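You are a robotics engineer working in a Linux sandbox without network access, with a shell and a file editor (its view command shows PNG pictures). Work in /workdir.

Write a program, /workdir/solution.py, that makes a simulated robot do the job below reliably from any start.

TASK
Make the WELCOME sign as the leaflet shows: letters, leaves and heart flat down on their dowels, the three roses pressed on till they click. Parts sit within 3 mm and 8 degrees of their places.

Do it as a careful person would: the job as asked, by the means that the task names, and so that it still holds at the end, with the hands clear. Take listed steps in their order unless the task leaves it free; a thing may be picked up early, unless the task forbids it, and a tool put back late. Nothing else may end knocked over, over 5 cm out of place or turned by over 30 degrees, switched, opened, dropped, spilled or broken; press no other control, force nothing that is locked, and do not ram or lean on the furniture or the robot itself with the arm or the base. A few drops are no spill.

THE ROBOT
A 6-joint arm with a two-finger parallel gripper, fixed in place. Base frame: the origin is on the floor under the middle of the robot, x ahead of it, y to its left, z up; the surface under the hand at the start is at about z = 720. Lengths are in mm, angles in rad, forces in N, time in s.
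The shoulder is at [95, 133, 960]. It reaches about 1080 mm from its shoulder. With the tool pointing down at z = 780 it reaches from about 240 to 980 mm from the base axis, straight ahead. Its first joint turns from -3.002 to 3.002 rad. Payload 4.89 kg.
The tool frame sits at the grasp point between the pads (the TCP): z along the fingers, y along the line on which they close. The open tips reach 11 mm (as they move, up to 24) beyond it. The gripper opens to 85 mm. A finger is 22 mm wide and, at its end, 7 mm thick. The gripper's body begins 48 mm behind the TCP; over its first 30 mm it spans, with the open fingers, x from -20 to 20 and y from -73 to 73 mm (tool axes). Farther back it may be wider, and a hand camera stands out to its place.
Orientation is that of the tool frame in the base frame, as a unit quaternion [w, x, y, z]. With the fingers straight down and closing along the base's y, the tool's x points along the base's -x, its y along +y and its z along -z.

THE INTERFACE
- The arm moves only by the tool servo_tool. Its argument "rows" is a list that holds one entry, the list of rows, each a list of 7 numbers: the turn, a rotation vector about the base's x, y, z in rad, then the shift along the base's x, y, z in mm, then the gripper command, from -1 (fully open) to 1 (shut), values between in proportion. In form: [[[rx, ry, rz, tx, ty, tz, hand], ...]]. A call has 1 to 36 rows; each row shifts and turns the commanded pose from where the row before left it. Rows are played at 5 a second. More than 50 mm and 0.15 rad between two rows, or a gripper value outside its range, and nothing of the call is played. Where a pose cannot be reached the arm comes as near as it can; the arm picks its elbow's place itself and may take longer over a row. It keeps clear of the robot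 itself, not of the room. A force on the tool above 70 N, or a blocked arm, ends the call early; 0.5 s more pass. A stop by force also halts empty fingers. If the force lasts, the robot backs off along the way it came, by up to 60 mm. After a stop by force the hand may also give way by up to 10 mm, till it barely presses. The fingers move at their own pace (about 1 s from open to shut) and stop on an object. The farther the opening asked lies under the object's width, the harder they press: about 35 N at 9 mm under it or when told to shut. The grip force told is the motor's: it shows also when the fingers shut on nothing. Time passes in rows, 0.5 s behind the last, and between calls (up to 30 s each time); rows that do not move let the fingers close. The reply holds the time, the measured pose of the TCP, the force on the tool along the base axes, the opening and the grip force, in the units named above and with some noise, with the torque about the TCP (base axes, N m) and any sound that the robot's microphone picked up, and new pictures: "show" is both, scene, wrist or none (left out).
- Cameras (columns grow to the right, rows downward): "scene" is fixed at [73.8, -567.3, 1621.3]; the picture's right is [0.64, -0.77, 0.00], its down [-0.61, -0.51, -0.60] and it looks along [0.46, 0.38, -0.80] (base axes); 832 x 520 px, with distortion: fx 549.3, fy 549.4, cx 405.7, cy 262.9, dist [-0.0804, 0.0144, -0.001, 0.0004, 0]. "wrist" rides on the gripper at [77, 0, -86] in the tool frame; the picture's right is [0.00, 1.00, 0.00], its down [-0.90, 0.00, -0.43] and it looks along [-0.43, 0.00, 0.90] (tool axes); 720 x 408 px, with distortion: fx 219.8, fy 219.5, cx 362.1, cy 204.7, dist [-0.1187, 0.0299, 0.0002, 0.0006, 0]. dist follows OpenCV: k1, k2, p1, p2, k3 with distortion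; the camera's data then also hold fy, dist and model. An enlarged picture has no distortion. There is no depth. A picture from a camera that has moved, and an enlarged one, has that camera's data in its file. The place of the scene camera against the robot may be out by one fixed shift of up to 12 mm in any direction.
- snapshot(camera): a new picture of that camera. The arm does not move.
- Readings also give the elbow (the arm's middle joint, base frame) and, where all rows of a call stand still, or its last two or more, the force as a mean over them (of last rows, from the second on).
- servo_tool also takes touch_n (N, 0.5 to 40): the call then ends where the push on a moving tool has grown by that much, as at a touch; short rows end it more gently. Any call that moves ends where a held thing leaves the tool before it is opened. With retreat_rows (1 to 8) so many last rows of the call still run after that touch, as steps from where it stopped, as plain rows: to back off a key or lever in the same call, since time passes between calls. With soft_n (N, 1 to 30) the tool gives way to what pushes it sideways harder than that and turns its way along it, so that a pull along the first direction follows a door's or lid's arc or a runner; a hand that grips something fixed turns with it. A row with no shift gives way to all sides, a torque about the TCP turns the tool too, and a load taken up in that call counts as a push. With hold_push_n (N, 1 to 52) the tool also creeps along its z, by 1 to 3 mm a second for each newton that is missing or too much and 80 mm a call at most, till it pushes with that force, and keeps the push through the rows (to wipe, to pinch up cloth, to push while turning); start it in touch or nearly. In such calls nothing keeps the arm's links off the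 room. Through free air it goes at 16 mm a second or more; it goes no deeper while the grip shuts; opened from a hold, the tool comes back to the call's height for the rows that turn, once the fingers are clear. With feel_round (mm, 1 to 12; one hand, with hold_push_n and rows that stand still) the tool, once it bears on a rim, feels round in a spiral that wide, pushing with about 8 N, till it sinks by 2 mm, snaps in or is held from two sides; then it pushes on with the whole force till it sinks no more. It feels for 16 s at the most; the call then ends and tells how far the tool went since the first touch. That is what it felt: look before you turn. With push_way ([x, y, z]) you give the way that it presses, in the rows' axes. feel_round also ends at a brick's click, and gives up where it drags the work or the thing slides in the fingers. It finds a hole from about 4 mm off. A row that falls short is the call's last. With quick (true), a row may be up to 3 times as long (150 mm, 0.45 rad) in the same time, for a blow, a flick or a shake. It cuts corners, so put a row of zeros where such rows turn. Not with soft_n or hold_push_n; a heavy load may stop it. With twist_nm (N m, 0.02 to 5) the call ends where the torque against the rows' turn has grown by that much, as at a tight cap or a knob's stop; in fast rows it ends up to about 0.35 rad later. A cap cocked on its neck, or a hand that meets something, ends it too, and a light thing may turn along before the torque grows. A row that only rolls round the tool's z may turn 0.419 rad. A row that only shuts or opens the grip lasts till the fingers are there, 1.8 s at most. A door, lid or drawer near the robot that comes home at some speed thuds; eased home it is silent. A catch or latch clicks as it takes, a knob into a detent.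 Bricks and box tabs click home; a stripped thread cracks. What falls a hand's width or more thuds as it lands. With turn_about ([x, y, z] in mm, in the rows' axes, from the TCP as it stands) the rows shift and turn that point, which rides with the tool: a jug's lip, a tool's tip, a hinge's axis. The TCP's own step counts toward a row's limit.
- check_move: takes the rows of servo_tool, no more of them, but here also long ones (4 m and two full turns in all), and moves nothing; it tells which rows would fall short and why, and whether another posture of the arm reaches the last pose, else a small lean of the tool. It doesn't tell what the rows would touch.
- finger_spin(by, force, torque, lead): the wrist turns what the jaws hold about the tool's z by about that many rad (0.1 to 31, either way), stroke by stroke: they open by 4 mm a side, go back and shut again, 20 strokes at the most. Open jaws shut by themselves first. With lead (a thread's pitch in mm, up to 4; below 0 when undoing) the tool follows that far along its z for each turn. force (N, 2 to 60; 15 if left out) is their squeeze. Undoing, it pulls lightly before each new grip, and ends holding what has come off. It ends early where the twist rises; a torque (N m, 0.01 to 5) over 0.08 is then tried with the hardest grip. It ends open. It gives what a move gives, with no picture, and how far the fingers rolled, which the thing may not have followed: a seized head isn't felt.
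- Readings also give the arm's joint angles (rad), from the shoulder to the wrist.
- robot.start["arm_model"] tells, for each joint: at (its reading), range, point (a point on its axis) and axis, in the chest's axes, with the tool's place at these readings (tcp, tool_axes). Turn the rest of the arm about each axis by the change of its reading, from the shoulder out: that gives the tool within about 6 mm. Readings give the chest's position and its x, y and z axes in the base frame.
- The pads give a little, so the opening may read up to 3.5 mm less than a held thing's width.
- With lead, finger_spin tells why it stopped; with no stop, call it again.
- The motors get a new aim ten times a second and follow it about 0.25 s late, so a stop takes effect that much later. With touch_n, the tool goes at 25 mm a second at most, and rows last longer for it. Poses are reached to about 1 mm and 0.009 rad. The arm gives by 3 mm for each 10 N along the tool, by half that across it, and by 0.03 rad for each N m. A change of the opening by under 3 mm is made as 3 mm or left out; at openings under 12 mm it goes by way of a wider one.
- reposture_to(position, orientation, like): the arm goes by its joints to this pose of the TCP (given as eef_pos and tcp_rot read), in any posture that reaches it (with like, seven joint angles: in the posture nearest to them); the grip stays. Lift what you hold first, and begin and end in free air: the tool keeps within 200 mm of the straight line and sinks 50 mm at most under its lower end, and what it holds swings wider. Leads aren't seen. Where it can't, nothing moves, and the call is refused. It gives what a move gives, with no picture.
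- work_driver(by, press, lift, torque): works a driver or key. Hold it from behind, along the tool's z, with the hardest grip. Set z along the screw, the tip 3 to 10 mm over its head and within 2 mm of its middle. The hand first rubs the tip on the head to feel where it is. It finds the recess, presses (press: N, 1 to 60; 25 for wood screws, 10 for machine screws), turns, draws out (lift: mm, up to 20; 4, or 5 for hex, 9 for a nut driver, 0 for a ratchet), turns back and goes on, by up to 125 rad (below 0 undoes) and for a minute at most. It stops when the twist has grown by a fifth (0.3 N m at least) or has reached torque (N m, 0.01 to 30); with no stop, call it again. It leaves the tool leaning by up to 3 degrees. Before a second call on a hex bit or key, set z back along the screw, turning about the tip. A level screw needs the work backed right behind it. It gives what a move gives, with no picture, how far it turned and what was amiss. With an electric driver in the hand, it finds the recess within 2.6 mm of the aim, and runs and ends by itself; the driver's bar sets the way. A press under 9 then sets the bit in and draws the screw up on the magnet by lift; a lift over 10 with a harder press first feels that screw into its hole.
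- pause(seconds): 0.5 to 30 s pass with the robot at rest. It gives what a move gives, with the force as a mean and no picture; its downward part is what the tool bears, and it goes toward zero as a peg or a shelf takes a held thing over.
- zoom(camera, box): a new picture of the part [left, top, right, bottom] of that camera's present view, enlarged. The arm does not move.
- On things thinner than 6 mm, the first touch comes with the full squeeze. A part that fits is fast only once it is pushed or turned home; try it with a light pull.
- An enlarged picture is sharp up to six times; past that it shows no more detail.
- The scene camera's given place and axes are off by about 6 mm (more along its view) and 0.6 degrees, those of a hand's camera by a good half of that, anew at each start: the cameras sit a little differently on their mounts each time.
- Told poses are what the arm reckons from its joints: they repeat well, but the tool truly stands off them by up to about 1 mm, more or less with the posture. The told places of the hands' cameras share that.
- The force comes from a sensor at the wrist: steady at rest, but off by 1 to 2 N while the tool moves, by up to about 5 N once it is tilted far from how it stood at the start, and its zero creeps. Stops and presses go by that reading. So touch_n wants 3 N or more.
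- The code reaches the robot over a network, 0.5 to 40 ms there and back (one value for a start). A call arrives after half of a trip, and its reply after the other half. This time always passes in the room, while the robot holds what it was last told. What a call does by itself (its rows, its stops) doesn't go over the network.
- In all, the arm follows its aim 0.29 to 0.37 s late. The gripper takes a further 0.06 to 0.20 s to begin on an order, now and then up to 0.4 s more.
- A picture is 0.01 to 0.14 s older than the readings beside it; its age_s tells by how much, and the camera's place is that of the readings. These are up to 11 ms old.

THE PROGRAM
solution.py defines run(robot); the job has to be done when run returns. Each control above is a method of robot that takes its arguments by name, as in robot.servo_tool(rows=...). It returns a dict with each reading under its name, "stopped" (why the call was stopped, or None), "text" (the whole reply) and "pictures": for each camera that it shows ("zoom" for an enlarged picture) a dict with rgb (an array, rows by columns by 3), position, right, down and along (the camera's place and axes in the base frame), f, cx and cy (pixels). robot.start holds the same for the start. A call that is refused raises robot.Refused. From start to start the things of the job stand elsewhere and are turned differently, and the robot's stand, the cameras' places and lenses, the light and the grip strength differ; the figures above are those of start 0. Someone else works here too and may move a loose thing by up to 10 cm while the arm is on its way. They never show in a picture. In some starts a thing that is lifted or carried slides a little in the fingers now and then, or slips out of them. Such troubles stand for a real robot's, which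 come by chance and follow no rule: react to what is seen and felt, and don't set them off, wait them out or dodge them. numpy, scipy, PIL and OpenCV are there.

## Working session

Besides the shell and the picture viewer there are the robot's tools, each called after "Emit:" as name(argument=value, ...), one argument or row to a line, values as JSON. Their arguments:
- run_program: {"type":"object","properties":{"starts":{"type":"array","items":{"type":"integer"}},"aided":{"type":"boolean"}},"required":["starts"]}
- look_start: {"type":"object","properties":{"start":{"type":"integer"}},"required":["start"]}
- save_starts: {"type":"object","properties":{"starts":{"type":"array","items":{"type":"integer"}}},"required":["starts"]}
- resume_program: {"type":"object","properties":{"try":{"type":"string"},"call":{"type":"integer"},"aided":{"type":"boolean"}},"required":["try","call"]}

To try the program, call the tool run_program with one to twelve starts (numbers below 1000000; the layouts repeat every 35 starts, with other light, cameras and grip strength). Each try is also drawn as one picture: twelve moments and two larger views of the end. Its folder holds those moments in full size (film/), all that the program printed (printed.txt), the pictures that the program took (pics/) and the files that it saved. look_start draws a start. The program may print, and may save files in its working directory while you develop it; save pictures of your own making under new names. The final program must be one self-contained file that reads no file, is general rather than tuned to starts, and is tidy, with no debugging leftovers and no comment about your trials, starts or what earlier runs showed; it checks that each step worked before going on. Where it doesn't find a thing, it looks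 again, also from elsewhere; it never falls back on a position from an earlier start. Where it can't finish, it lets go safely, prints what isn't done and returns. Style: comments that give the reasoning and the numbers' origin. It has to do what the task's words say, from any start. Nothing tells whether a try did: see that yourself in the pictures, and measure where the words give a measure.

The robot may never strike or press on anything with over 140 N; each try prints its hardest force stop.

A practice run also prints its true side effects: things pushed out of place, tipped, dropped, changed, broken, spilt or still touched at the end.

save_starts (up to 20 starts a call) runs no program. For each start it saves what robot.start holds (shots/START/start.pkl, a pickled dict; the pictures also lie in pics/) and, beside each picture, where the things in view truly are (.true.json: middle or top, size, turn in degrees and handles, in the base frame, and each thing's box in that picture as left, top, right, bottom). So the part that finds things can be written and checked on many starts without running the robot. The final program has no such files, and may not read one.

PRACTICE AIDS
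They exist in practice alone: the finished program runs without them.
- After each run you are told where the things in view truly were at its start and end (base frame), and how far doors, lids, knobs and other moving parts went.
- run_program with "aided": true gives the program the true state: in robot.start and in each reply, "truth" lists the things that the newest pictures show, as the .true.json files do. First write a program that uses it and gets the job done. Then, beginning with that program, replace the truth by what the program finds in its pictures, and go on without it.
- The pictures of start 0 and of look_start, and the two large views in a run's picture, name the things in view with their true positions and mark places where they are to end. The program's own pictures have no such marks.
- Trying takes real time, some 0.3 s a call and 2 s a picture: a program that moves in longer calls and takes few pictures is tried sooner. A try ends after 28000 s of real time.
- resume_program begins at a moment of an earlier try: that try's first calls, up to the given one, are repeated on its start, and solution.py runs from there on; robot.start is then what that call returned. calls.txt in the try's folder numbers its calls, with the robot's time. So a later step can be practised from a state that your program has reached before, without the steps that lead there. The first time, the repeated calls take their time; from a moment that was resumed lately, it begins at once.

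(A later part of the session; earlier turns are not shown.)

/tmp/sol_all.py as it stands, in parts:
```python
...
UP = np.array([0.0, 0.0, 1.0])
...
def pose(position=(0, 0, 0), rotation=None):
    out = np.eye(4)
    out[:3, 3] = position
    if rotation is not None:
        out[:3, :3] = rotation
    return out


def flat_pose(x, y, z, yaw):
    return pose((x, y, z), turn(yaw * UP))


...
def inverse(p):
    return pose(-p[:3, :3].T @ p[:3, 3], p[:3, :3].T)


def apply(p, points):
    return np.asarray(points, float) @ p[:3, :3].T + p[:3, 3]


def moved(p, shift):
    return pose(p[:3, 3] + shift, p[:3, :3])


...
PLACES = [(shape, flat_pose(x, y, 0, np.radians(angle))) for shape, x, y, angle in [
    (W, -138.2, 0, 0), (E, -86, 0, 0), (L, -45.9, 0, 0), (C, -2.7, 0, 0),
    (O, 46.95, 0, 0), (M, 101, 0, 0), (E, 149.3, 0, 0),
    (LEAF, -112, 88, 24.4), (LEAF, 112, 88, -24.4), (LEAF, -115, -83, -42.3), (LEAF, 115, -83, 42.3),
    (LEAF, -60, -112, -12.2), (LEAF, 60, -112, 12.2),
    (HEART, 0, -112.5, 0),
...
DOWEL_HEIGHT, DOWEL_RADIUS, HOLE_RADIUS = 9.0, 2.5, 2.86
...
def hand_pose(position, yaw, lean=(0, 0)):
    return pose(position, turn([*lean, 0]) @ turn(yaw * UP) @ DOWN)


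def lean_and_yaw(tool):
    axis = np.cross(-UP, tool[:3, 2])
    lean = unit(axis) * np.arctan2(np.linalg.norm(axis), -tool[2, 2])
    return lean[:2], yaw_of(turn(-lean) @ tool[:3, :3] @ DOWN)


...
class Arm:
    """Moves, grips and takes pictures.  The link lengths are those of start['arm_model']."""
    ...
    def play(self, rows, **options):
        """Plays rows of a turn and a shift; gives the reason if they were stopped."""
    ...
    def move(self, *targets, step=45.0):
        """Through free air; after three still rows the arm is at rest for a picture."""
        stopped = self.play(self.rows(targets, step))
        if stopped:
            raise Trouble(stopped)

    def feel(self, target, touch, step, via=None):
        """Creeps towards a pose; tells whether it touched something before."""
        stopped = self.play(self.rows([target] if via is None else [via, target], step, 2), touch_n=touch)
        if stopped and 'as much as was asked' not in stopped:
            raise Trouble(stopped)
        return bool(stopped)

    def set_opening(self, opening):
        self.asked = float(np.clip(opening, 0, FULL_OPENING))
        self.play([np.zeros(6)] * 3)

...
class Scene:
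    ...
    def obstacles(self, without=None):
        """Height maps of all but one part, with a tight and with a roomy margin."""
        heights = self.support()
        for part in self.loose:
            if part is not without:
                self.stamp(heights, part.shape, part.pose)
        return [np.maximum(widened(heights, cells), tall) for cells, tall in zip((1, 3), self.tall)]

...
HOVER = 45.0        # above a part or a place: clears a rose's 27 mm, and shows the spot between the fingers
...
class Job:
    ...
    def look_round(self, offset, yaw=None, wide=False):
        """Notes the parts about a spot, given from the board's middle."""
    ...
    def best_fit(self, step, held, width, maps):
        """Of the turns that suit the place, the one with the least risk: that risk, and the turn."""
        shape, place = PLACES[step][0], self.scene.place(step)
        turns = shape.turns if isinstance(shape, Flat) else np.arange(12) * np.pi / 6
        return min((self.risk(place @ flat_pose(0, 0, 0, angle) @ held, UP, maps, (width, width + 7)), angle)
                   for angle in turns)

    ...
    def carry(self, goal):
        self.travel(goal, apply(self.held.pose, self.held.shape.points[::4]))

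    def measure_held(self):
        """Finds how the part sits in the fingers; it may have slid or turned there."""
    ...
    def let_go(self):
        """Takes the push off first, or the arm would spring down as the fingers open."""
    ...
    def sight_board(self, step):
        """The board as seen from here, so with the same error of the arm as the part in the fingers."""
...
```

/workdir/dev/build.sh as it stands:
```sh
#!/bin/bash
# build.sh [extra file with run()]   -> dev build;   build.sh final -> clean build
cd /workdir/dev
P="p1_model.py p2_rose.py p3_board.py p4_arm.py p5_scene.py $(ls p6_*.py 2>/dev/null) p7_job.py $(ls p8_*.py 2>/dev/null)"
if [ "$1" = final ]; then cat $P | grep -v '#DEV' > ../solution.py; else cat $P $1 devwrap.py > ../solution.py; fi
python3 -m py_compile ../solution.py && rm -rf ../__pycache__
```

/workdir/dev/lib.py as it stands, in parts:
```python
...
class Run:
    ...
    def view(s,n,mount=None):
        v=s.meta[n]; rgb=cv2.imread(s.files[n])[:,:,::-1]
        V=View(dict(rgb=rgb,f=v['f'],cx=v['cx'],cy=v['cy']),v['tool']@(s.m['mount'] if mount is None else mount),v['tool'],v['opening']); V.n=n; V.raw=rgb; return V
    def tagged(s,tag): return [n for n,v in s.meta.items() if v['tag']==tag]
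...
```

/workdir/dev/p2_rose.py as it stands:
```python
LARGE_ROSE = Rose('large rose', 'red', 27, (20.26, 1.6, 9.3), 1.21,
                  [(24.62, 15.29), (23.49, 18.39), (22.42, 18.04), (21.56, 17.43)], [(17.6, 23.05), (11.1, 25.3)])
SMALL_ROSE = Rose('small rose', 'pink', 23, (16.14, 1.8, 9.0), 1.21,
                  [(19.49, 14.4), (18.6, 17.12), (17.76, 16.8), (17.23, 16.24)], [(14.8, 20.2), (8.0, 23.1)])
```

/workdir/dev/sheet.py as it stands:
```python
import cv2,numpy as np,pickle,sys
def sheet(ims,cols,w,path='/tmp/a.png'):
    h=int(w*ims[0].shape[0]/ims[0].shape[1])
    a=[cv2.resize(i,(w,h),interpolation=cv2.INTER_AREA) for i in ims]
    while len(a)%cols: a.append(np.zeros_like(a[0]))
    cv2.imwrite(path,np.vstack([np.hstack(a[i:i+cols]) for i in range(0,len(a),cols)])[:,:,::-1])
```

```bash
cd /workdir/dev; cat p8_work.py; cat devwrap.py x_steps.py lib.py
```

```text
    def look_round(self, offset, yaw=None, wide=False):
        """Notes the parts about a spot, given from the board's middle."""
        point = at_height(self.scene.board[:2, 3] + offset, self.scene.table)
        self.travel(self.vantage(point, 330, yaw))
        if wide:
            self.wide.append(self.arm.look())
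            self.scene.read_table(self.wide)
        self.scene.notice(self.arm.look(point, 1.9))

    def survey(self):
        """One picture covers 300 x 550 mm; three on each side of the board take in the loose parts."""
        for offset in ((170, -370), (10, -370), (-150, -370), (-150, 350), (10, 350), (170, 350)):
            self.look_round(offset, 0, wide=offset[0] < 100)
        print('survey', [p.shape.name[-4:] for p in self.scene.loose], len(self.scene.loose)) #DEV

    def search(self, shape, near):
        """Goes over the whole table, from a point outwards, until a part of this shape turns up."""
        offsets = grid([-150, 10, 170, 290], [-560, -300, 0, 300])
        order = np.linalg.norm(self.scene.board[:2, 3] + offsets - near[:2], axis=1).argsort()
        for yaw, offset in itertools.product((0, 2.0), offsets[order]):
            if any(part.shape is shape for part in self.scene.loose):
                return
            with contextlib.suppress(Trouble):
                self.look_round(offset, yaw)
        raise Trouble(f'no {shape.name} is to be seen')

    # ---- taking a part

    def risk(self, tool, out, maps, openings):
        """What speaks against working here, after coming in against the direction `out`."""
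        if not (self.arm.reaches(tool) and self.arm.reaches(moved(tool, HOVER * out))):
            return np.inf
        points = np.vstack([hand_points(opening) for opening in openings])
        tight, roomy = np.max([self.crowding(moved(tool, back * out), maps, points, 0.8) for back in (0, 8, 20, HOVER)], 0)
        lean = np.linalg.norm(lean_and_yaw(tool)[0])
        return 8 * (tight > 0) + 2 * tight + min(1.5, 0.3 * roomy) + lean + 20 * max(0, lean - 0.65)

    def best_fit(self, step, held, width, maps):
        """Of the turns that suit the place, the one with the least risk: that risk, and the turn."""
        shape, place = PLACES[step][0], self.scene.place(step)
        turns = shape.turns if isinstance(shape, Flat) else np.arange(12) * np.pi / 6
        return min((self.risk(place @ flat_pose(0, 0, 0, angle) @ held, UP, maps, (width, width + 7)), angle)
                   for angle in turns)

    def plan(self, part, step):
        """The safest hold; one that does not also suit the board costs a second grasp."""
        maps, best = self.scene.obstacles(part), (np.inf, None)
        for hold in holds_for(part.shape):
            if hold.cost >= best[0]:
                break
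            tool = part.pose @ hold.taking
            cost = hold.cost + self.risk(tool, way_out(tool, part.pose), maps, (hold.width, hold.opening))
            cost += part.failed.count(hold) * 3
            if cost < best[0]:
                cost += min(REGRASP, self.best_fit(step, hold.held, hold.width, maps)[0])
                if cost < best[0]:
                    best = cost, hold
        if best[1] is None:
            raise Trouble(f'the {part.shape.name} lies out of reach')
        DEV['plan'] = best[0] #DEV
        return best[1]

    def find(self, shape, step):
        """The nearest part of this shape, seen afresh from close by: it may have been moved."""
        scene = self.scene
        for _ in range(4):
            self.search(shape, self.last_seen)
            part = min((part for part in scene.loose if part.shape is shape), key=lambda part: apart(part.pose, scene.place(step)))
            self.last_seen = part.middle
            yaw = lean_and_yaw(part.pose @ self.plan(part, step).taking)[1]
            self.travel(self.vantage(part.middle, 210, yaw))
            view = self.arm.look(part.middle, 2.2)
            scene.loose.remove(part)
            scene.notice(view)
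            again = [other for other in scene.loose if other.shape is shape and apart(other.pose, part.pose) < 15]
            if again:
                again[0].failed = part.failed
                return again[0]
            print('   not there any more:', shape.name, view.n) #DEV
        raise Trouble(f'the {shape.name} keeps out of sight')

    def take(self, part, step):
        """Grips the part and lifts it."""
        arm, hold = self.arm, self.plan(part, step)
        tool = part.pose @ hold.taking
        out = way_out(tool, part.pose)
        self.travel(moved(tool, HOVER * out))
        # Seen with the hand turned as for the grasp, the arm's own error drops out.
        view = arm.look(part.middle, 3.5)
        placed, share = fit_part([view], part.shape, part.pose, TIPPED if tilt_of(part.pose) > 0.05 else LYING)
        print('%-10s n%d at' % (part.shape.name, view.n), placed[:3, 3].round(), 'tilt %.0f plan %.1f hold %.1f lean %.0f w %.0f share %.2f/%.2f shift %.1f' % (np.degrees(tilt_of(placed)), DEV['plan'], hold.cost, np.degrees(np.linalg.norm(lean_and_yaw(tool)[0])), hold.width, part.share, share, apart(placed, part.pose)), end=' ') #DEV
        if share < 0.5:
            raise Trouble(f'the {part.shape.name} is no longer where it was')
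        part.pose, tool = placed, placed @ hold.taking
        part.failed.append(hold)
        arm.set_opening(hold.opening)
        if arm.feel(tool, 6, 5, via=moved(tool, 22 * out)):
            arm.move(moved(arm.tool, HOVER * out))
            raise Trouble('the fingers met something')
        arm.set_opening(hold.width - 10)        # 9 mm under the width gives the full squeeze
        print('grip %.1f f %.0f' % (arm.opening - hold.width, arm.reply['grasp_force']), arm.force) #DEV
        if not -5 < arm.opening - hold.width < 5:
            arm.set_opening(hold.opening)
            arm.move(moved(arm.tool, HOVER * out))
            raise Trouble('the fingers closed on something else')
        self.scene.loose.remove(part)
        self.held = Part(part.shape, inverse(hold.held))
        self.gripped = arm.opening
        arm.move(moved(arm.tool, 30 * UP), step=15)

    def carry(self, goal):
        self.travel(goal, apply(self.held.pose, self.held.shape.points[::4]))

    def measure_held(self):
        """Finds how the part sits in the fingers; it may have slid or turned there."""
        arm, part = self.arm, self.held
        view = arm.look(apply(arm.tool, part.middle), 3.2)
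        middle, best = pose(part.middle), (0.0, None)
        for x, z, pitch in sorted(grid([0, -6, 6], [0, -5, 5], [0, -0.3, 0.3, -0.6, 0.6]), key=lambda v: abs(v) @ [1, 1, 20]):
            guess = middle @ nudge([x, 0, z, 0, pitch, 0]) @ inverse(middle) @ part.pose
            placed, share = fit_part([view], part.shape, view.tool @ guess, IN_HAND)
            if share > best[0]:
                best = share, inverse(view.tool) @ placed
            if best[0] > 0.7:
                break
        d = inverse(part.pose) @ best[1] if best[0] else np.eye(4) #DEV
        print('     held n%d share %.2f d' % (view.n, best[0]), d[:3, 3].round(1), np.degrees(turn_vector(d[:3, :3])).round(1), end=' ') #DEV
        DEV['notes'].append(('held', view.n, part.shape.name, best[1], part.pose)) #DEV
        if best[0] < 0.45:
            raise Trouble(f'the {part.shape.name} cannot be made out in the fingers')
        part.pose = best[1]

    def let_go(self):
        """Takes the push off first, or the arm would spring down as the fingers open."""
        arm = self.arm
        if arm.force[2] > 5:
            arm.move(moved(arm.tool, UP * arm.force[2] * 0.25))
        arm.set_opening(arm.opening + 9)
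        out = way_out(arm.tool, arm.tool @ self.held.pose)
        self.held = None
        arm.move(moved(arm.tool, HOVER * out), step=15)
        arm.set_opening(FULL_OPENING)

    def set_aside(self):
        """Lays the held part on a free spot of a mat, turned so that it is easy to take again."""
        arm, scene, part = self.arm, self.scene, self.held
        maps, options = scene.obstacles(), []
        for mat in scene.mats:
            for spot in apply(mat, at_height(grid(np.arange(-100, 101, 20), np.arange(-70, 71, 20)), 0)):
                room = min([np.linalg.norm(other.middle[:2] - spot[:2]) for other in scene.loose] + [90])
                options.append((np.linalg.norm(spot[:2] - arm.tool[:2, 3]) / 40 + (90 - room) / 2.5, *spot))
        best = (np.inf, None)
        for cost, *spot in sorted(options)[:12]:
            for yaw in yaw_of(scene.board) + np.arange(8) * np.pi / 4:
                tool = flat_pose(*spot, yaw) @ inverse(part.pose)
                risk = cost + self.risk(tool, UP, maps, (arm.opening + 9,))
                if risk < best[0]:
                    best = risk, tool
        tool = best[1]
        print('     set aside', tool[:3, 3].round(), best[0]) #DEV
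        self.carry(moved(tool, 25 * UP))
        arm.feel(moved(tool, -6 * UP), 4, 2.5)
        placed = arm.tool @ part.pose
        self.let_go()
        scene.loose.append(Part(part.shape, placed))

    # ---- putting it on the board

    def sight_board(self, step):
        """The board as seen from here, so with the same error of the arm as the part in the fingers."""
        arm, scene = self.arm, self.scene
        view = arm.look(scene.place(step)[:3, 3], 1.4)
        if self.held:
            view.hide(self.held.shape, view.tool @ self.held.pose)
        for other in scene.done:
            view.hide(PLACES[other][0], scene.place(other))
        edges = functools.partial(board_edges, covered=list(scene.done))
        board, support = fit_face([view], edges, scene.board, [3, 3, 0.3, 0.002, 0.002, 0.02], (5, 2.4, 1.2, 0.8))
        d = inverse(scene.place(step)) @ board @ PLACES[step][1] #DEV
        print('| board sup %.0f d' % support, d[:3, 3].round(1), np.degrees(turn_vector(d[:3, :3])).round(1)) #DEV
        DEV['notes'].append(('board', view.n, step, board)) #DEV
        return board

    def put_on(self, step):
        """Lowers the held part onto its dowels; tells whether the hold allowed that."""
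        arm, scene, part = self.arm, self.scene, self.held
        maps = scene.obstacles()
        for attempt in range(4):
            risk, angle = self.best_fit(step, inverse(part.pose), arm.opening, maps)
            if risk > REGRASP:
                return False
            # Over the bare strip between the letters and the garland, nothing confuses the part's outline.
            place = PLACES[step][1] @ flat_pose(0, 0, 0, angle)
            stage = pose([place[0, 3], 62 if place[1, 3] > 10 else -62, HOVER], place[:3, :3])
            self.carry(scene.board @ stage @ inverse(part.pose))
            self.measure_held()
            seat = self.sight_board(step) @ place
            if self.risk(seat @ inverse(part.pose), UP, maps, (arm.opening, arm.opening + 7)) > REGRASP:
                return False
            tool = seat @ inverse(part.pose)
            arm.move(moved(tool, HOVER * UP), moved(tool, (DOWEL_HEIGHT + 5) * UP), step=25)
            touched = arm.feel(moved(tool, -2.5 * UP), 5, 1.5)
            height = arm.tool[2, 3] - tool[2, 3]
            print('     touch', touched, 'h %.1f' % height, (arm.tool - tool)[:2, 3].round(2), arm.force, arm.reply['moment']) #DEV
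            if height > 1.2 or isinstance(part.shape, Rose):
                arm.play([np.zeros(6)] * 10, hold_push_n=45 if isinstance(part.shape, Rose) else 15, feel_round=2.5, push_way=[0, 0, -1])
                height = arm.tool[2, 3] - tool[2, 3]
                print('     felt h %.1f' % height, (arm.tool - tool)[:2, 3].round(2), arm.force, repr(arm.reply['text'][:420])) #DEV
            if height < 1.2:
                self.let_go()
                return True
            arm.move(moved(arm.tool, HOVER * UP), step=15)
        return False

    def sits(self, step):
        """Whether the picture shows the part at its place, flat on the board."""
        scene, shape = self.scene, PLACES[step][0]
        view = self.arm.look(apply(scene.place(step), UP * shape.height / 2), 3.2)
        for other in scene.done:
            view.hide(PLACES[other][0], scene.place(other))
        turns = (0,) if isinstance(shape, Flat) else (0, 0.3, 0.6)
        placed, share = max((fit_part([view], shape, scene.place(step) @ flat_pose(0, 0, 0, angle), [1, 1, 1, 0.02, 0.02, 0.1])
                             for angle in turns), key=lambda fit: fit[1])
        off = inverse(scene.place(step)) @ placed
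        print('     sits n%d share %.2f' % (view.n, share), off[:3, 3].round(1), np.degrees(turn_vector(off[:3, :3])).round(1)) #DEV
        return share > 0.5 and np.linalg.norm(off[:3, 3]) < 2.5 and tilt_of(off) < 0.07

    def recover(self):
        """After trouble: empty fingers, clear of everything."""
        arm = self.arm
        arm.play([np.zeros(6)] * 2)
        if self.held and arm.opening > self.gripped - 4:
            arm.move(moved(arm.tool, 25 * UP), step=15)
            self.set_aside()
        else:
            self.last_seen = arm.tool[:3, 3] if self.held else self.last_seen
            self.held = None
            arm.move(moved(arm.tool, 40 * UP), step=15)
            arm.set_opening(FULL_OPENING)

    def do_step(self, step):
        shape = PLACES[step][0]
        for _ in range(6):
            try:
                self.take(self.find(shape, step), step)
                if not self.put_on(step):
                    self.set_aside()
                elif self.sits(step):
                    self.scene.done.add(step)
                    return
                else:
                    self.last_seen = self.scene.place(step)[:3, 3]
            except Trouble as trouble:
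                print(f'{shape.name}: {trouble}')
                self.recover()

    def work(self):
        self.calibrate(self.spot_board())
        self.survey()
        self.last_seen = self.scene.board[:3, 3]
        for step in DEV.get('steps', range(len(PLACES))):
            self.do_step(step)
        self.travel(self.vantage(self.scene.board[:3, 3], 330, 0))
        self.arm.look(self.scene.board[:3, 3], 2)


def run(robot):
    job = Job(robot)
    DEV['job'] = job #DEV
    job.work()
    print('not done', [PLACES[k][0].name for k in range(17) if k not in job.scene.done])


# ---- DEV
import pickle as _pk, time as _t, sys as _sys
DEV={'views':[],'n':0,'notes':[]}
class _Proxy:
    Refused=None
    def __init__(s,r): s._r=r; s.start=r.start; s.Refused=r.Refused
    def __getattr__(s,k):
        f=getattr(s._r,k)
        def g(**kw):
            DEV['n']+=1
            out=f(**kw)
            if out.get('stopped'): print('   [call %d stopped: %s]'%(DEV['n'],out['stopped'][:150]))
            if 'sound' in out.get('text','').lower() or 'click' in out.get('text','').lower() or 'thud' in out.get('text','').lower(): print('   [call %d heard: %s]'%(DEV['n'],[l for l in out['text'].split('\n') if any(w in l.lower() for w in('sound','click','thud'))]))
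            return out
        return g
if 'DEV_STEPS' in globals(): DEV['steps']=DEV_STEPS
np.set_printoptions(suppress=True,precision=2)
_view=Arm.view
def _logged(s,picture):
    v=_view(s,picture)
    f=_sys._getframe(2)
    DEV['views'].append(dict(n=DEV['n'],tool=v.tool,mount=s.mount,opening=v.opening,tag=f.f_code.co_name,f=picture['f'],cx=picture['cx'],cy=picture['cy']))
    v.n=DEV['n']
    return v
Arm.view=_logged
_run=run
def run(robot):
    t=_t.time()
    try: _run(_Proxy(robot))
    finally:
        j=DEV.get('job')
        _pk.dump(dict(views=DEV['views'],notes=DEV['notes'],mount=j and j.arm.mount,told=j and j.arm.told_mount,board=j and j.scene and j.scene.board,
                      mats=j and j.scene and j.scene.mats, leaflet=j and j.scene and j.scene.leaflet),open('meta.pkl','wb'))
        print('real time',round(_t.time()-t),'cpu',round(_t.process_time()),'calls',DEV['n'],'pictures',len(DEV['views']),'clock',j and j.arm.reply.get('clock'))
DEV_STEPS=[0,1,2,7,13,14,15]
import pickle,sys,glob,json,os
src=''.join(open(f).read() for f in sorted(glob.glob('/workdir/dev/p[1-8]_*.py')))
open('/tmp/sol_all.py','w').write(src)
exec(compile(src,'/tmp/sol_all.py','exec'))
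np.set_printoptions(precision=2,suppress=True,linewidth=160)
from sheet import sheet
class Run:
    def __init__(s,pat):
        s.dir=sorted(glob.glob('/workdir/runs/'+pat))[-1]; s.m=pickle.load(open(s.dir+'/meta.pkl','rb')); s.start=int(s.dir.split('start')[-1].split('_')[0])
        s.meta={v['n']:v for v in s.m['views']}; fs=sorted(glob.glob(s.dir+'/pics/*_zoom.png'),key=lambda f:int(os.path.basename(f).split('_')[0])); s.files=dict(zip(list(s.meta)[::-1],fs[::-1]))
    def view(s,n,mount=None):
        v=s.meta[n]; rgb=cv2.imread(s.files[n])[:,:,::-1]
        V=View(dict(rgb=rgb,f=v['f'],cx=v['cx'],cy=v['cy']),v['tool']@(s.m['mount'] if mount is None else mount),v['tool'],v['opening']); V.n=n; V.raw=rgb; return V
    def tagged(s,tag): return [n for n,v in s.meta.items() if v['tag']==tag]
def overlay(v,shape=None,P=None,z=1,im=None):
    if im is None:
        im=cv2.resize(((v.rgb/255)**.7*255).astype(np.uint8),None,fx=z,fy=z)
        im[cv2.resize(v.hidden,None,fx=z,fy=z)>0,2]=120
    if shape is not None:
        pts,px,n=silhouette(v,shape,P)
        dots(im,px,(0,255,255),z)
    return im
def dots(im,px,col,z=1,r=14):
    for p in px:
        if abs(p).max()<5000: cv2.circle(im,tuple(np.int32(((p+.5)*z-.5)*16)),r,col,-1,cv2.LINE_AA,4)
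def truth(start):
    out={}
    for f in glob.glob(f'/workdir/shots/{start}/pics/*.true.json'):
        for t in json.load(open(f))['things']: out[(t['name'],*t['centre'])]=t
    return list(out.values())
def closeup(v,shape,P,half=45,out=480,reach=1.4):
    c=v.project(apply(P,UP*shape.height/2)); h=half*v.pixels_per_mm(P[:3,3]); z=out/2/h
    A=np.array([[z,0,out/2-z*c[0]],[0,z,out/2-z*c[1]]])
    im=cv2.warpAffine(((v.raw/255.)**.75*255).astype(np.uint8),A,(out,out),flags=cv2.INTER_CUBIC)
    im[cv2.warpAffine(v.hidden,A,(out,out))>0,2]=110
    T=lambda p:p*z+A[:,2]
    dots(im,T(silhouette(v,shape,P)[1]),(0,255,255),1,16)
    for e in part_edges(v,shape,P,reach): dots(im,T(e.pixels),(255,0,0),1,20)
    return im

def silhouette(v,shape,P):
    px,n,o,i=visible_edges(v,shape,P); return shape.points[o],px[o],n[o]
```

View /workdir/start0/pics/000_scene.png

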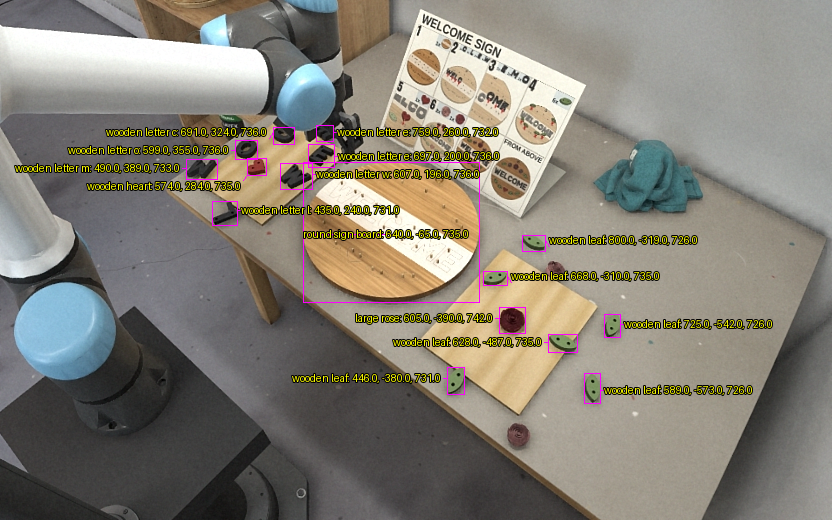

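```bash
cd /workdir; ls runs; ls runs/007_start0 | head; head -c 5000 runs/007_start0/printed.txt; grep -n "hold_push" runs/007_start0/calls.txt | head -20
```

```text
002_start0
003_start0
004_start0
005_start0
006_start1
006_start11
006_start2
006_start3
006_start5
006_start8
007_start0
calls.txt
film
film.png
meta.pkl
pics
printed.txt
solution.py
calibration [np.float64(754.9), np.float64(4856.299999999999)] [640.43 -65.   740.85] -90.30711357073089 0.09561711940296991 [-0.34 -0.42 -0.21]
survey ['leaf', 'leaf', 'leaf', 'leaf', 'leaf', 'rose', 'rose', 'leaf', 'rose', 'er M', 'er L', 'er O', 'er W', 'eart', 'er C', 'er E', 'er E'] 17
letter W   n39 at [607. 196. 729.] tilt 0 plan 0.0 hold 0.0 lean 0 w 47 share 0.91/0.96 shift 0.6 grip 0.5 f 33 [0.38 0.7  0.  ]
     held n45 share 0.94 d [ 0.6 -0.3 -0.4] [-0.3  0.2 -0.1] | board sup 142 d [-0.2 -1.5  0.5] [ 0.1  0.1 -0.1]
   [call 48 stopped: stopped in row 14: the force on the tool changed by as much as was asked; the commanded pose now lies on the row's line, as far along as the tool got]
     touch True h -0.9 [ 0.7  -0.06] [-0.07  0.77  4.29] [-0.12, 0.14, 0.03]
     sits n52 share 0.95 [-0.7 -0.8  0.1] [0.3 0.4 0. ]
letter E   n56 at [697. 200. 729.] tilt 0 plan 0.6 hold 0.6 lean 0 w 52 share 0.80/0.80 shift 1.0 grip 0.3 f 30 [ 0.24 -0.06  0.12]
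     held n62 share 0.87 d [ 0.3 -0.3 -1.7] [ 0.2  0.1 -0.2] | board sup 350 d [ 0.  -1.1  0.4] [ 0.1  0.1 -0.1]
   [call 65 stopped: stopped in row 8: the force on the tool changed by as much as was asked; the commanded pose now lies on the row's line, as far along as the tool got]
     touch True h 6.4 [ 0.44 -0.37] [ 0.3 -0.2 -1.1] [-0.08, 0.08, 0.02]
     felt h -2.7 [-1.56 -0.57] [-0.11  0.45  6.34] "clock: 118.1\neef_pos: [638.5, 16.7, 763.3]\ntcp_rot: [-0.001, 0.706, 0.708, -0.002]\nwrist_force: [-0.4, 3.1, 8.6]\nmean force: [-0.11, 0.45, 6.34]\nmoment: [-0.12, 0.23, 0.09]\ngripper_width: 52.1\ngrasp_force: 30.6\njoint angles: [-0.204, 0.567, 0.0, 1.927, 2.489, 1.573, 1.365]\nelbow: [285.1, -39.0, 1319.2]\njoints allow a turn about the tool's z of: [1.571, -4.363]\nthe tool went since the first touch: [-1.9, -0.1, -1.3]\nc"
     sits n71 share 0.85 [-0.2 -2.8 -0.5] [0.  0.  1.2]
letter E   n75 at [757. 260. 725.] tilt 21 plan 1.2 hold 0.6 lean 20 w 52 share 0.63/0.77 shift 0.4 grip 0.3 f 32 [1.13 0.14 0.44]
     held n81 share 0.81 d [ 0.1  0.3 -0.6] [-0.3  1.2 -0.3] | board sup 347 d [-0.5 -2.   0.1] [ 0.  -0.   0.3]
   [call 84 stopped: stopped in row 3: the force on the tool changed by as much as was asked; the commanded pose now lies on the row's line, as far along as the tool got]
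     touch True h 14.6 [-0.12  0.18] [1.8 0.2 1. ] [-0.02, 0.21, 0.02]
     felt h 13.3 [-0.42  2.28] [ 0.55 -0.03  7.16] "clock: 164.6\neef_pos: [638.1, 20.4, 778.0]\ntcp_rot: [-0.005, -0.703, 0.711, -0.01]\nwrist_force: [-2.8, -0.3, 7.6]\nmean force: [0.55, -0.03, 7.16]\nmoment: [0.01, 0.16, 0.03]\ngripper_width: 52.1\ngrasp_force: 31.1\njoint angles: [-0.19, 0.536, 0.0, 1.932, 2.48, 1.59, -1.751]\nelbow: [274.0, -34.2, 1325.0]\njoints allow a turn about the tool's z of: [4.712, -1.222]\nthe tool went since the first touch: [-0.3, 2.1, -1.1]\nches"
     held n88 share 0.85 d [ 0.7 -0.   1.2] [-0.2 -2.1 -0.1] | board sup 333 d [-0.7 -2.   0.3] [-0.  -0.   0.3]
   [call 91 stopped: stopped in row 3: the force on the tool changed by as much as was asked; the commanded pose now lies on the row's line, as far along as the tool got]
     touch True h 14.6 [ 0.2  -0.45] [1.  0.7 0.2] [-0.1, 0.11, 0.02]
     felt h 13.9 [0.   1.25] [ 0.72 -0.28  7.09] "clock: 189.2\neef_pos: [638.4, 19.4, 777.4]\ntcp_rot: [0.006, -0.703, 0.711, 0.004]\nwrist_force: [-1.6, -0.8, 6.3]\nmean force: [0.72, -0.28, 7.09]\nmoment: [-0.15, 0.11, -0.01]\ngripper_width: 52.1\ngrasp_force: 31.7\njoint angles: [-0.206, 0.538, 0.0, 1.93, 2.468, 1.555, -1.768]\nelbow: [274.1, -37.9, 1324.8]\njoints allow a turn about the tool's z of: [4.712, -1.222]\nthe tool went since the first touch: [-0.3, 1.9, -0.7]\nc"
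     held n95 share 0.85 d [0.3 0.  0.4] [ 0.  -1.7 -0. ] | board sup 337 d [-0.5 -2.2  0.2] [0.  0.  0.3]
   [call 98 stopped: stopped in row 3: the force on the tool changed by as much as was asked; the commanded pose now lies on the row's line, as far along as the tool got]
     touch True h 14.6 [0.16 0.33] [1.5 0.1 0.1] [0.0, 0.19, 0.03]
     felt h 13.7 [0.36 2.03] [ 0.62 -0.15  7.  ] "clock: 213.9\neef_pos: [638.6, 19.6, 776.7]\ntcp_rot: [0.019, -0.702, 0.711, 0.013]\nwrist_force: [-1.5, 0.7, 6.5]\nmean force: [0.62, -0.15, 7.0]\nmoment: [0.0, 0.1, -0.01]\ngripper_width: 52.1\ngrasp_force: 31.3\njoint angles: [-0.22, 0.536, 0.0, 1.936, 2.471, 1.524, -1.778]\nelbow: [273.0, -41.0, 1325.0]\njoints allow a turn about the tool's z of: [4.712, -1.222]\nthe tool went since the first touch: [0.3, 2.1, -0.9]\nchest p"
     set aside [628. 196. 751.] 4.567280633828593
   [call 102 stopped: stopped in row 13: the force on the tool changed by as much as was asked; the commanded pose now lies on the row's line, as far along as the tool got]
letter E   n109 at [629. 199. 729.] tilt 0 plan 0.6 hold 0.6 lean 0 w 52 share 0.73/0.80 shift 0.7 grip 0.3 f 31 [ 0.25 -0.25  0.19]
     held n115 share 0.82 d [ 0.7 -0.2 -1.2] [ 0.2  0.4 -0.1] | board sup 181 d [-0.3 -2.9  0.3] [0.1 0.1 0.2]
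   [call 118 stopped: st
```

```bash
cd /workdir; grep -n -A4 "rose" runs/007_start0/printed.txt | cut -c1-700 | head -40; sed -n 1,5p runs/007_start0/calls.txt | cut -c1-300; cat shots/0/pics/*wrist*.true.json | head -c 1500; python3 - <<'E'
import pickle
s=pickle.load(open('/workdir/shots/0/start.pkl','rb'))
print(s.keys()); print(s['text'])
E
```

```text
2:survey ['leaf', 'leaf', 'leaf', 'leaf', 'leaf', 'rose', 'rose', 'leaf', 'rose', 'er M', 'er L', 'er O', 'er W', 'eart', 'er C', 'er E', 'er E'] 17
3-letter W   n39 at [607. 196. 729.] tilt 0 plan 0.0 hold 0.0 lean 0 w 47 share 0.91/0.96 shift 0.6 grip 0.5 f 33 [0.38 0.7  0.  ]
4-     held n45 share 0.94 d [ 0.6 -0.3 -0.4] [-0.3  0.2 -0.1] | board sup 142 d [-0.2 -1.5  0.5] [ 0.1  0.1 -0.1]
5-   [call 48 stopped: stopped in row 14: the force on the tool changed by as much as was asked; the commanded pose now lies on the row's line, as far along as the tool got]
6-     touch True h -0.9 [ 0.7  -0.06] [-0.07  0.77  4.29] [-0.12, 0.14, 0.03]
--
222:large rose n640 at [ 605. -390.  729.] tilt 0 plan 0.0 hold 0.0 lean 0 w 48 share 1.00/1.00 shift 0.2 grip -1.0 f 28 [ 1.2  -0.42 -0.72]
223-     held n646 share 0.96 d [-0.3  1.3  0.8] [ 1.6 -0.4  0.3] | board sup 84 d [ 3.6 -3.1  0.4] [ 0.  -0.1  0.1]
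224-   [call 649 stopped: stopped in row 12: the force on the tool changed by as much as was asked; the commanded pose now lies on the row's line, as far along as the tool got]
225-     touch True h 2.1 [ 0.79 -0.36] [ 0.2 -0.2  0.6] [0.05, 0.1, 0.01]
226-   [call 650 stopped: stopped in row 10: it sank and bears again, or is held from two sides; the commanded pose is now the measured one]
--
229:   not there any more: large rose 659
230:   not there any more: large rose 663
231:   not there any more: large rose 667
232:   not there any more: large rose 671
233:large rose: the large rose keeps out of sight
234:   not there any more: large rose 678
235:   not there any more: large rose 682
236:   not there any more: large rose 686
237:   not there any more: large rose 690
238:large rose: the large rose keeps out of sight
239:   not there any more: large rose 697
240:   not there any more: large rose 701
241:   not there any more: large rose 705
242:   not there any more: large rose 709
243:large rose: the large rose keeps out of sight
244:   not there any more: large rose 716
245:   not there any more: large rose 720
246:   not there any more: large rose 724
247:   not there any more: large rose 728
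248:large rose: the large rose keeps out of sight
249:   not there any more: large rose 735
250:   not there any more: large rose 739
251:   not there any more: large rose 743
252:   not there any more: large rose 747
253:large rose: the large rose keeps out of sight
254:small rose n754 at [ 433. -518.  720.] tilt 0 plan 0.0 hold 0.0 lean 0 w 38 share 0.96/1.00 shift 0.3 grip -0.4 f 34 [ 1.12 -0.41 -1.05]
255-     held n760 share 0.99 d [-0.5  0.2 -0. ] [ 1.5  0.4 -0.7] | board sup 88 d [ 4.  -3.9  0.2] [ 0.  -0.  -0.6]
256-   [call 763 stopped: stopped in row 13: the force on the tool changed by as much as was asked; the commanded pose now lies on the row's line, as far along as the tool got]
1 1.3 s servo_tool
2 2.9 s servo_tool
3 4.5 s servo_tool
4 4.5 s zoom
5 6.5 s servo_tool
{"time_s": 0.0, "things": [{"name": "round sign board", "centre": [640.0, -65.0, 735.0], "size": [370.0, 368.0, 30.0], "yaw": -90.0, "tilt": 0, "foot_top_z": [720.0, 750.0], "box": [206, 79, 433, 289]}, {"name": "wooden letter w", "centre": [607.0, 196.0, 736.0], "size": [57.0, 52.0, 14.0], "yaw": -93.0, "tilt": 0, "foot_top_z": [729.0, 743.0], "box": [459, 170, 498, 205]}, {"name": "wooden letter e", "centre": [759.0, 260.0, 732.0], "size": [35.0, 52.0, 14.0], "yaw": -176.0, "tilt": 18, "foot_top_z": [720.0, 744.0], "box": [476, 250, 509, 268]}, {"name": "wooden letter l", "centre": [435.0, 240.0, 731.0], "size": [33.0, 52.0, 14.0], "yaw": 69.0, "tilt": 16, "foot_top_z": [720.0, 743.0], "box": [508, 40, 547, 93]}, {"name": "wooden letter c", "centre": [691.0, 324.0, 736.0], "size": [41.0, 51.0, 14.0], "yaw": 8.0, "tilt": 0, "foot_top_z": [729.0, 743.0], "box": [519, 219, 551, 242]}, {"name": "wooden letter o", "centre": [599.0, 355.0, 736.0], "size": [46.0, 52.0, 14.0], "yaw": -68.0, "tilt": 0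, "foot_top_z": [729.0, 743.0], "box": [553, 167, 586, 200]}, {"name": "wooden letter m", "centre": [490.0, 389.0, 733.0], "size": [50.0, 52.0, 14.0], "yaw": 112.0, "tilt": 11, "foot_top_z": [720.0, 746.0], "box": [594, 87, 647, 138]}, {"name": "wooden letter e", "centre": [697.0, 200.0, 736.0], "size": [35.0, 52.0, 14.0], "yaw": -84.0, "tilt": 0, "foot_top_z": [729.0, 743.0], "box": [459, 219, 484, 250]}, {"name": "wooden leaf", "centre": [800.0, -319.0, 726.0], "size": [52.0, 25.0, 12dict_keys(['stopped', 'text', 'clock', 'eef_pos', 'tcp_rot', 'wrist_force', 'moment', 'gripper_width', 'grasp_force', 'joint angles', 'elbow', 'chest position', 'chest axes', 'pictures', 'arm_model'])
clock: 0.0
eef_pos: [562.9, 6.7, 968.3]
tcp_rot: [0.001, 0.0, 1.0, 0.0]
wrist_force: [-0.2, -0.1, 0.0]
moment: [0.01, -0.03, 0.01]
gripper_width: 85.3
grasp_force: 0.1
joint angles: [-0.257, 0.077, 0.0, 1.951, 2.03, 1.571, -0.257]
elbow: [94.1, -2.0, 1384.1]
chest position: [0.0, 0.0, 960.1]
chest axes: [[1.0, 0.0, 0.0], [0.0, 1.0, 0.0], [0.0, 0.0, 1.0]]
```

```bash
cd /workdir/dev; cat > devwrap.py <<'E'


# ---- DEV
import pickle as _pk, time as _t, sys as _sys, builtins as _b, traceback as _tb
DEV={'views':[],'n':0,'notes':[]}
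_log=open('log.txt','w'); _rep=open('replies.txt','w')
def print(*a,**k):
    _b.print(*a,**k,file=_log); _log.flush()
    if globals().get('DEV_ECHO'): _b.print(*a,**k)
class _Limit(BaseException): pass
class _Proxy:
    Refused=None
    def __init__(s,r): s._r=r; s.start=r.start; s.Refused=r.Refused
    def __getattr__(s,k):
        f=getattr(s._r,k)
        def g(**kw):
            DEV['n']+=1
            out=f(**kw)
            _rep.write('#%d %s %s\n%s\n'%(DEV['n'],k,{a:b for a,b in kw.items() if a!='rows'},out.get('text'))); _rep.flush()
            if 'truth' in out: DEV['notes'].append(('truth',DEV['n'],out['truth']))
            st=out.get('stopped')
            if st and 'as much as was asked' not in st: print('   [call %d stopped: %s]'%(DEV['n'],st[:150]))
            w=[l for l in out.get('text','').split('\n') if any(w in l.lower() for w in('sound','click','thud','heard'))]
            if w: print('   [call %d heard: %s]'%(DEV['n'],w))
            if out.get('clock',0)>globals().get('DEV_CLOCK',1300): raise _Limit()
            return out
        return g
if 'DEV_STEPS' in globals(): DEV['steps']=DEV_STEPS
np.set_printoptions(suppress=True,precision=2)
_view=Arm.view
def _logged(s,picture):
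    v=_view(s,picture)
    f=_sys._getframe(2)
    DEV['views'].append(dict(n=DEV['n'],tool=v.tool,mount=s.mount,opening=v.opening,tag=f.f_code.co_name,f=picture['f'],cx=picture['cx'],cy=picture['cy']))
    v.n=DEV['n']
    return v
Arm.view=_logged
_run=run
def run(robot):
    t=_t.time()
    try: _run(_Proxy(robot))
    except _Limit: _b.print('DEV LIMIT')
    except Exception: _b.print(_tb.format_exc()); print(_tb.format_exc())
    finally:
        j=DEV.get('job')
        _pk.dump(dict(views=DEV['views'],notes=DEV['notes'],mount=j and j.arm.mount,told=j and j.arm.told_mount,board=j and j.scene and j.scene.board,
                      mats=j and j.scene and j.scene.mats, leaflet=j and j.scene and j.scene.leaflet, colour=j and j.scene and j.scene.table_colour),open('meta.pkl','wb'))
        _b.print('real',round(_t.time()-t),'cpu',round(_t.process_time()),'calls',DEV['n'],'pics',len(DEV['views']),'clock',j and j.arm.reply.get('clock'),'done',j and j.scene and len(j.scene.done))
E
cat > x_rose.py <<'E'
DEV_STEPS=[14,15,16]
DEV_ECHO=False
DEV_CLOCK=400
def _put(self, step):
    arm, scene, part = self.arm, self.scene, self.held
    maps = scene.obstacles()
    risk, angle = self.best_fit(step, inverse(part.pose), arm.opening, maps)
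    place = PLACES[step][1] @ flat_pose(0, 0, 0, angle)
    stage = pose([place[0, 3], 62, HOVER], place[:3, :3])
    self.carry(scene.board @ stage @ inverse(part.pose))
    self.measure_held()
    scene.board = self.sight_board(step)
    seat = scene.board @ place
    tool = seat @ inverse(part.pose)
    arm.move(moved(tool, HOVER * UP), moved(tool, (DOWEL_HEIGHT + 5) * UP), step=25)
    def rep(w): print('    ', w, 'n', DEV['n'], 'h %.2f' % (arm.tool[2, 3] - tool[2, 3]), (arm.tool - tool)[:2, 3].round(2), arm.force, arm.reply['wrist_force'], arm.opening)
    t = arm.feel(moved(tool, -2.5 * UP), 4, 1.5); rep('touch %s' % t)
    if step == 14:
        for k in range(10):
            arm.play([[0, 0, 0, 0, 0, -1.5]] + [np.zeros(6)] * 4); rep('step')
            if arm.force[2] > 42: break
        arm.let = None
        self.let_go()
    elif step == 15:
        for f in (10, 20, 30, 40):
            st = arm.play([[0, 0, 0, 0, 0, -1]] * 16 + [np.zeros(6)] * 3, touch_n=f); rep('touch_n %d %s' % (f, bool(st)))
            arm.move(moved(arm.tool, UP * 0))
        self.let_go()
    else:
        self.let_go()
        arm.set_opening(0)
        top = hand_pose(apply(seat, UP * (part.shape.height + 24.1)), lean_and_yaw(arm.tool)[1])
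        tool = top
        arm.move(moved(top, 15 * UP)); t = arm.feel(moved(top, -3 * UP), 4, 1.5); rep('top touch %s' % t)
        for f in (10, 20, 30, 45):
            st = arm.play([np.zeros(6)] * 10, hold_push_n=f); rep('hold %d %s' % (f, st))
        arm.move(moved(arm.tool, 45 * UP)); arm.set_opening(85)
    return True
Job.put_on=_put
Job.sits=(lambda f: lambda s,k: f(s,k) or True)(Job.sits)
def _survey(self):
    for offset in ((170, -370), (10, -370), (-150, -370)):
        self.look_round(offset, 0, wide=offset[0] < 100)
Job.survey=_survey
E
./build.sh x_rose.py
```

```text
(no output)
```

Emit:
run_program(
  starts=[0],
)

```text
start 0: the program ran to its end; ended at 194 s after 141 calls; force stops 0; side effects: none; picture: runs/008_start0/film.png
truly, at the start (base frame, mm): round sign board middle [640.0, -65.0, 735.0], turned -90.0 degrees; wooden letter w middle [607.0, 196.0, 736.0], turned -93.0 degrees; wooden letter e middle [759.0, 260.0, 732.0], turned -176.0 degrees; wooden letter l middle [435.0, 240.0, 731.0], turned 69.0 degrees; wooden letter c middle [691.0, 324.0, 736.0], turned 8.0 degrees; wooden letter o middle [599.0, 355.0, 736.0], turned -68.0 degrees; wooden letter m middle [490.0, 389.0, 733.0], turned 112.0 degrees; wooden letter e middle [697.0, 200.0, 736.0], turned -84.0 degrees; wooden leaf middle [800.0, -319.0, 726.0], turned 95.0 degrees; wooden leaf middle [628.0, -487.0, 735.0], turned -77.0 degrees; wooden leaf middle [725.0, -542.0, 726.0], turned -170.0 degrees; wooden leaf middle [668.0, -310.0, 735.0], turned 149.0 degrees; wooden leaf middle [446.0, -380.0, 731.0], turned -171.0 degrees; wooden leaf middle [589.0, -573.0, 726.0], turned -146.0 degrees; wooden heart middle [574.0, 284.0,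 735.0], turned 9.0 degrees; large rose middle [605.0, -390.0, 742.0], turned 0.0 degrees
truly, at the end (base frame, mm): round sign board middle [640.0, -65.0, 735.0], turned -90.0 degrees; wooden letter w middle [607.0, 196.0, 736.0], turned -93.0 degrees; wooden letter e middle [759.0, 260.0, 732.0], turned -176.0 degrees; wooden letter l middle [435.0, 240.0, 731.0], turned 69.0 degrees; wooden letter c middle [691.0, 324.0, 736.0], turned 8.0 degrees; wooden letter o middle [599.0, 355.0, 736.0], turned -68.0 degrees; wooden letter m middle [490.0, 389.0, 733.0], turned 112.0 degrees; wooden letter e middle [697.0, 200.0, 736.0], turned -84.0 degrees; wooden leaf middle [800.0, -319.0, 726.0], turned 95.0 degrees; wooden leaf middle [628.0, -487.0, 735.0], turned -77.0 degrees; wooden leaf middle [725.0, -542.0, 726.0], turned -170.0 degrees; wooden leaf middle [668.0, -310.0, 735.0], turned 149.0 degrees; wooden leaf middle [446.0, -380.0, 731.0], turned -171.0 degrees; wooden leaf middle [589.0, -573.0, 726.0], turned -146.0 degrees; wooden heart middle [574.0, 284.0, 735.0], turned 9.0 degrees; large rose middle [758.0, -65.0, 754.0], turned -104.0 degrees
real 202 cpu 20 calls 141 pics 46 clock 194.1 done 1
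```

```bash
cd /workdir; cat runs/008_start0/log.txt | cut -c1-260
```

```text
calibration [np.float64(743.0), np.float64(4820.5)] [640.45 -64.92 740.87] -90.25333165246508 0.06924429303633983 [-0.33 -0.39 -0.19]
large rose n31 at [ 605. -390.  729.] tilt 0 plan 0.0 hold 0.0 lean 0 w 48 share 1.00/1.00 shift 0.3 grip -1.0 f 27 [ 1.18  0.66 -0.65]
     held n37 share 0.96 d [-0.2  0.8  0.1] [ 2.1 -0.4 -0. ] | board sup 252 d [-0.6  0.   0.3] [ 0.1 -0.  -0.1]
     touch True n 40 h 2.13 [0.34 0.18] [0.3 0.3 1.2] [0.3, 0.3, 1.2] 47.2
     step n 41 h 1.63 [0.44 0.18] [0.08 0.1  3.59] [-0.1, 0.1, 3.7] 47.2
     step n 42 h 1.23 [ 0.54 -0.02] [-0.64  0.36  6.34] [-0.5, 0.3, 6.5] 47.2
   [call 43 heard: ['heard: snap']]
     step n 43 h 0.13 [0.04 0.18] [-1.38  1.03  6.87] [-0.8, 1.0, 6.6] 47.2
     step n 44 h 0.03 [0.04 0.18] [-2.02  1.17 10.72] [-2.0, 1.0, 10.9] 47.2
     step n 45 h -0.07 [0.04 0.28] [-2.94  1.4  13.12] [-2.8, 1.3, 13.2] 47.2
     step n 46 h -0.07 [0.04 0.18] [-3.56  1.47 15.32] [-3.6, 1.4, 15.3] 47.2
     step n 47 h -0.67 [0.14 0.28] [-4.09  1.58 18.34] [-4.0, 1.6, 18.3] 46.8
     step n 48 h -1.67 [0.34 0.28] [-4.6   2.04 20.07] [-4.7, 2.2, 20.3] 46.8
     step n 49 h -1.67 [0.34 0.28] [-3.67  3.9  21.92] [-4.3, 4.8, 22.6] 46.8
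     step n 50 h -1.77 [0.54 0.38] [-7.51  2.8  25.93] [-5.6, 1.6, 24.9] 46.8
   [call 51 heard: ['heard: pop']]
   [call 52 heard: ['heard: snap']]
     sits n55 share 0.99 [ 0.1 -0.  -0.1] [ 0.2 -0.   3.2]
small rose n59 at [ 764. -391.  720.] tilt 0 plan 0.8 hold 0.5 lean 9 w 38 share 0.61/0.38 shift 0.7 small rose: the small rose is no longer where it was
small rose n66 at [ 764. -391.  720.] tilt 0 plan 0.8 hold 0.5 lean 9 w 38 share 0.60/0.40 shift 0.7 small rose: the small rose is no longer where it was
small rose n73 at [ 764. -391.  720.] tilt 0 plan 0.8 hold 0.5 lean 9 w 38 share 0.61/0.41 shift 0.6 small rose: the small rose is no longer where it was
small rose n80 at [ 764. -391.  720.] tilt 0 plan 0.8 hold 0.5 lean 9 w 38 share 0.60/0.39 shift 0.7 small rose: the small rose is no longer where it was
small rose n87 at [ 763. -391.  720.] tilt 0 plan 0.8 hold 0.5 lean 9 w 38 share 0.61/0.41 shift 0.5 small rose: the small rose is no longer where it was
small rose n94 at [ 764. -391.  720.] tilt 0 plan 0.8 hold 0.5 lean 9 w 38 share 0.63/0.42 shift 0.9 small rose: the small rose is no longer where it was
small rose n101 at [ 763. -392.  720.] tilt 0 plan 1.5 hold 0.0 lean 0 w 38 share 0.66/0.34 shift 0.3 small rose: the small rose is no longer where it was
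small rose n108 at [ 763. -391.  720.] tilt 0 plan 1.5 hold 0.0 lean 0 w 38 share 0.59/0.38 shift 0.5 small rose: the small rose is no longer where it was
small rose n115 at [ 764. -391.  720.] tilt 0 plan 0.8 hold 0.5 lean 9 w 38 share 0.60/0.40 shift 0.8 small rose: the small rose is no longer where it was
small rose n122 at [ 763. -392.  720.] tilt 0 plan 1.5 hold 0.0 lean 0 w 38 share 0.60/0.36 shift 0.3 small rose: the small rose is no longer where it was
small rose n129 at [ 763. -391.  720.] tilt 0 plan 0.8 hold 0.5 lean 9 w 38 share 0.58/0.38 shift 0.6 small rose: the small rose is no longer where it was
small rose n136 at [ 764. -391.  720.] tilt 0 plan 0.8 hold 0.5 lean 9 w 38 share 0.58/0.41 shift 0.9 small rose: the small rose is no longer where it was
not done ['letter W', 'letter E', 'letter L', 'letter C', 'letter O', 'letter M', 'letter E', 'leaf', 'leaf', 'leaf', 'leaf', 'leaf', 'leaf', 'heart', 'small rose', 'small rose']
```

```bash
cd /workdir; awk '/^#(43|49|50|51|52|53) /{p=1} /^#(44|54) /{p=0} p' runs/008_start0/replies.txt | grep -v "^chest\|^joint\|^elbow" | cut -c1-200; cd dev; cat > t13.py <<'E'
from lib import *
r=Run('008_start0')
print(r.tagged('find'),r.tagged('take'))
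sheet([r.view(n).raw for n in (57,59)],2)
E
cat sheet.py; python3 t13.py
```

```text
#43 servo_tool {}
clock: 69.1
eef_pos: [758.5, -65.1, 764.9]
tcp_rot: [-0.002, 1.0, -0.002, -0.017]
wrist_force: [-0.8, 1.0, 6.6]
mean force: [-1.38, 1.03, 6.87]
moment: [-0.14, 0.12, -0.05]
gripper_width: 47.2
grasp_force: 27.7
heard: snap
#49 servo_tool {}
clock: 78.9
eef_pos: [758.8, -65.0, 763.1]
tcp_rot: [-0.001, 1.0, -0.002, -0.015]
wrist_force: [-4.3, 4.8, 22.6]
mean force: [-3.67, 3.9, 21.92]
moment: [-0.18, 0.12, -0.07]
gripper_width: 46.8
grasp_force: 26.7
#50 servo_tool {}
clock: 80.5
eef_pos: [759.0, -64.9, 763.0]
tcp_rot: [0.0, 1.0, -0.002, -0.011]
wrist_force: [-5.6, 1.6, 24.9]
mean force: [-7.51, 2.8, 25.93]
moment: [0.61, -0.09, -0.21]
gripper_width: 46.8
grasp_force: 26.6
#51 servo_tool {}
clock: 82.0
eef_pos: [759.2, -65.0, 763.1]
tcp_rot: [0.0, 1.0, -0.001, -0.014]
wrist_force: [0.3, 3.8, 10.6]
mean force: [-0.06, 3.46, 11.24]
moment: [-0.32, 0.1, 0.04]
gripper_width: 46.8
grasp_force: 26.6
heard: pop
#52 servo_tool {}
clock: 84.0
eef_pos: [759.1, -65.0, 763.1]
tcp_rot: [0.0, 1.0, -0.001, -0.014]
wrist_force: [1.3, 0.2, -0.9]
mean force: [1.29, 0.12, -0.65]
moment: [-0.04, 0.2, 0.0]
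gripper_width: 56.5
grasp_force: 0.0
heard: snap
#53 servo_tool {}
clock: 85.8
eef_pos: [758.2, -65.2, 802.5]
tcp_rot: [-0.003, 1.0, -0.001, -0.017]
wrist_force: [0.8, 0.4, -1.0]
mean force: [0.69, 0.31, -1.05]
moment: [-0.08, 0.13, -0.01]
gripper_width: 56.5
grasp_force: 0.0
import cv2,numpy as np,pickle,sys
def sheet(ims,cols,w,path='/tmp/a.png'):
    h=int(w*ims[0].shape[0]/ims[0].shape[1])
    a=[cv2.resize(i,(w,h),interpolation=cv2.INTER_AREA) for i in ims]
    while len(a)%cols: a.append(np.zeros_like(a[0]))
    cv2.imwrite(path,np.vstack([np.hstack(a[i:i+cols]) for i in range(0,len(a),cols)])[:,:,::-1])
[29, 57, 64, 71, 78, 85, 92, 99, 106, 113, 120, 127, 134] [31, 59, 66, 73, 80, 87, 94, 101, 108, 115, 122, 129, 136]Traceback (most recent call last):
  File "/workdir/dev/t13.py", line 4, in <module>
    sheet([r.view(n).raw for n in (57,59)],2)
    ~~~~~^^^^^^^^^^^^^^^^^^^^^^^^^^^^^^^^^^^^
TypeError: sheet() missing 1 required positional argument: 'w'
```

```bash
cd /workdir/dev; cat > t13.py <<'E'
from lib import *
r=Run('008_start0')
sheet([r.view(n).raw for n in (57,59)],2,720)
E
python3 t13.py
```

```text
(no output)
```

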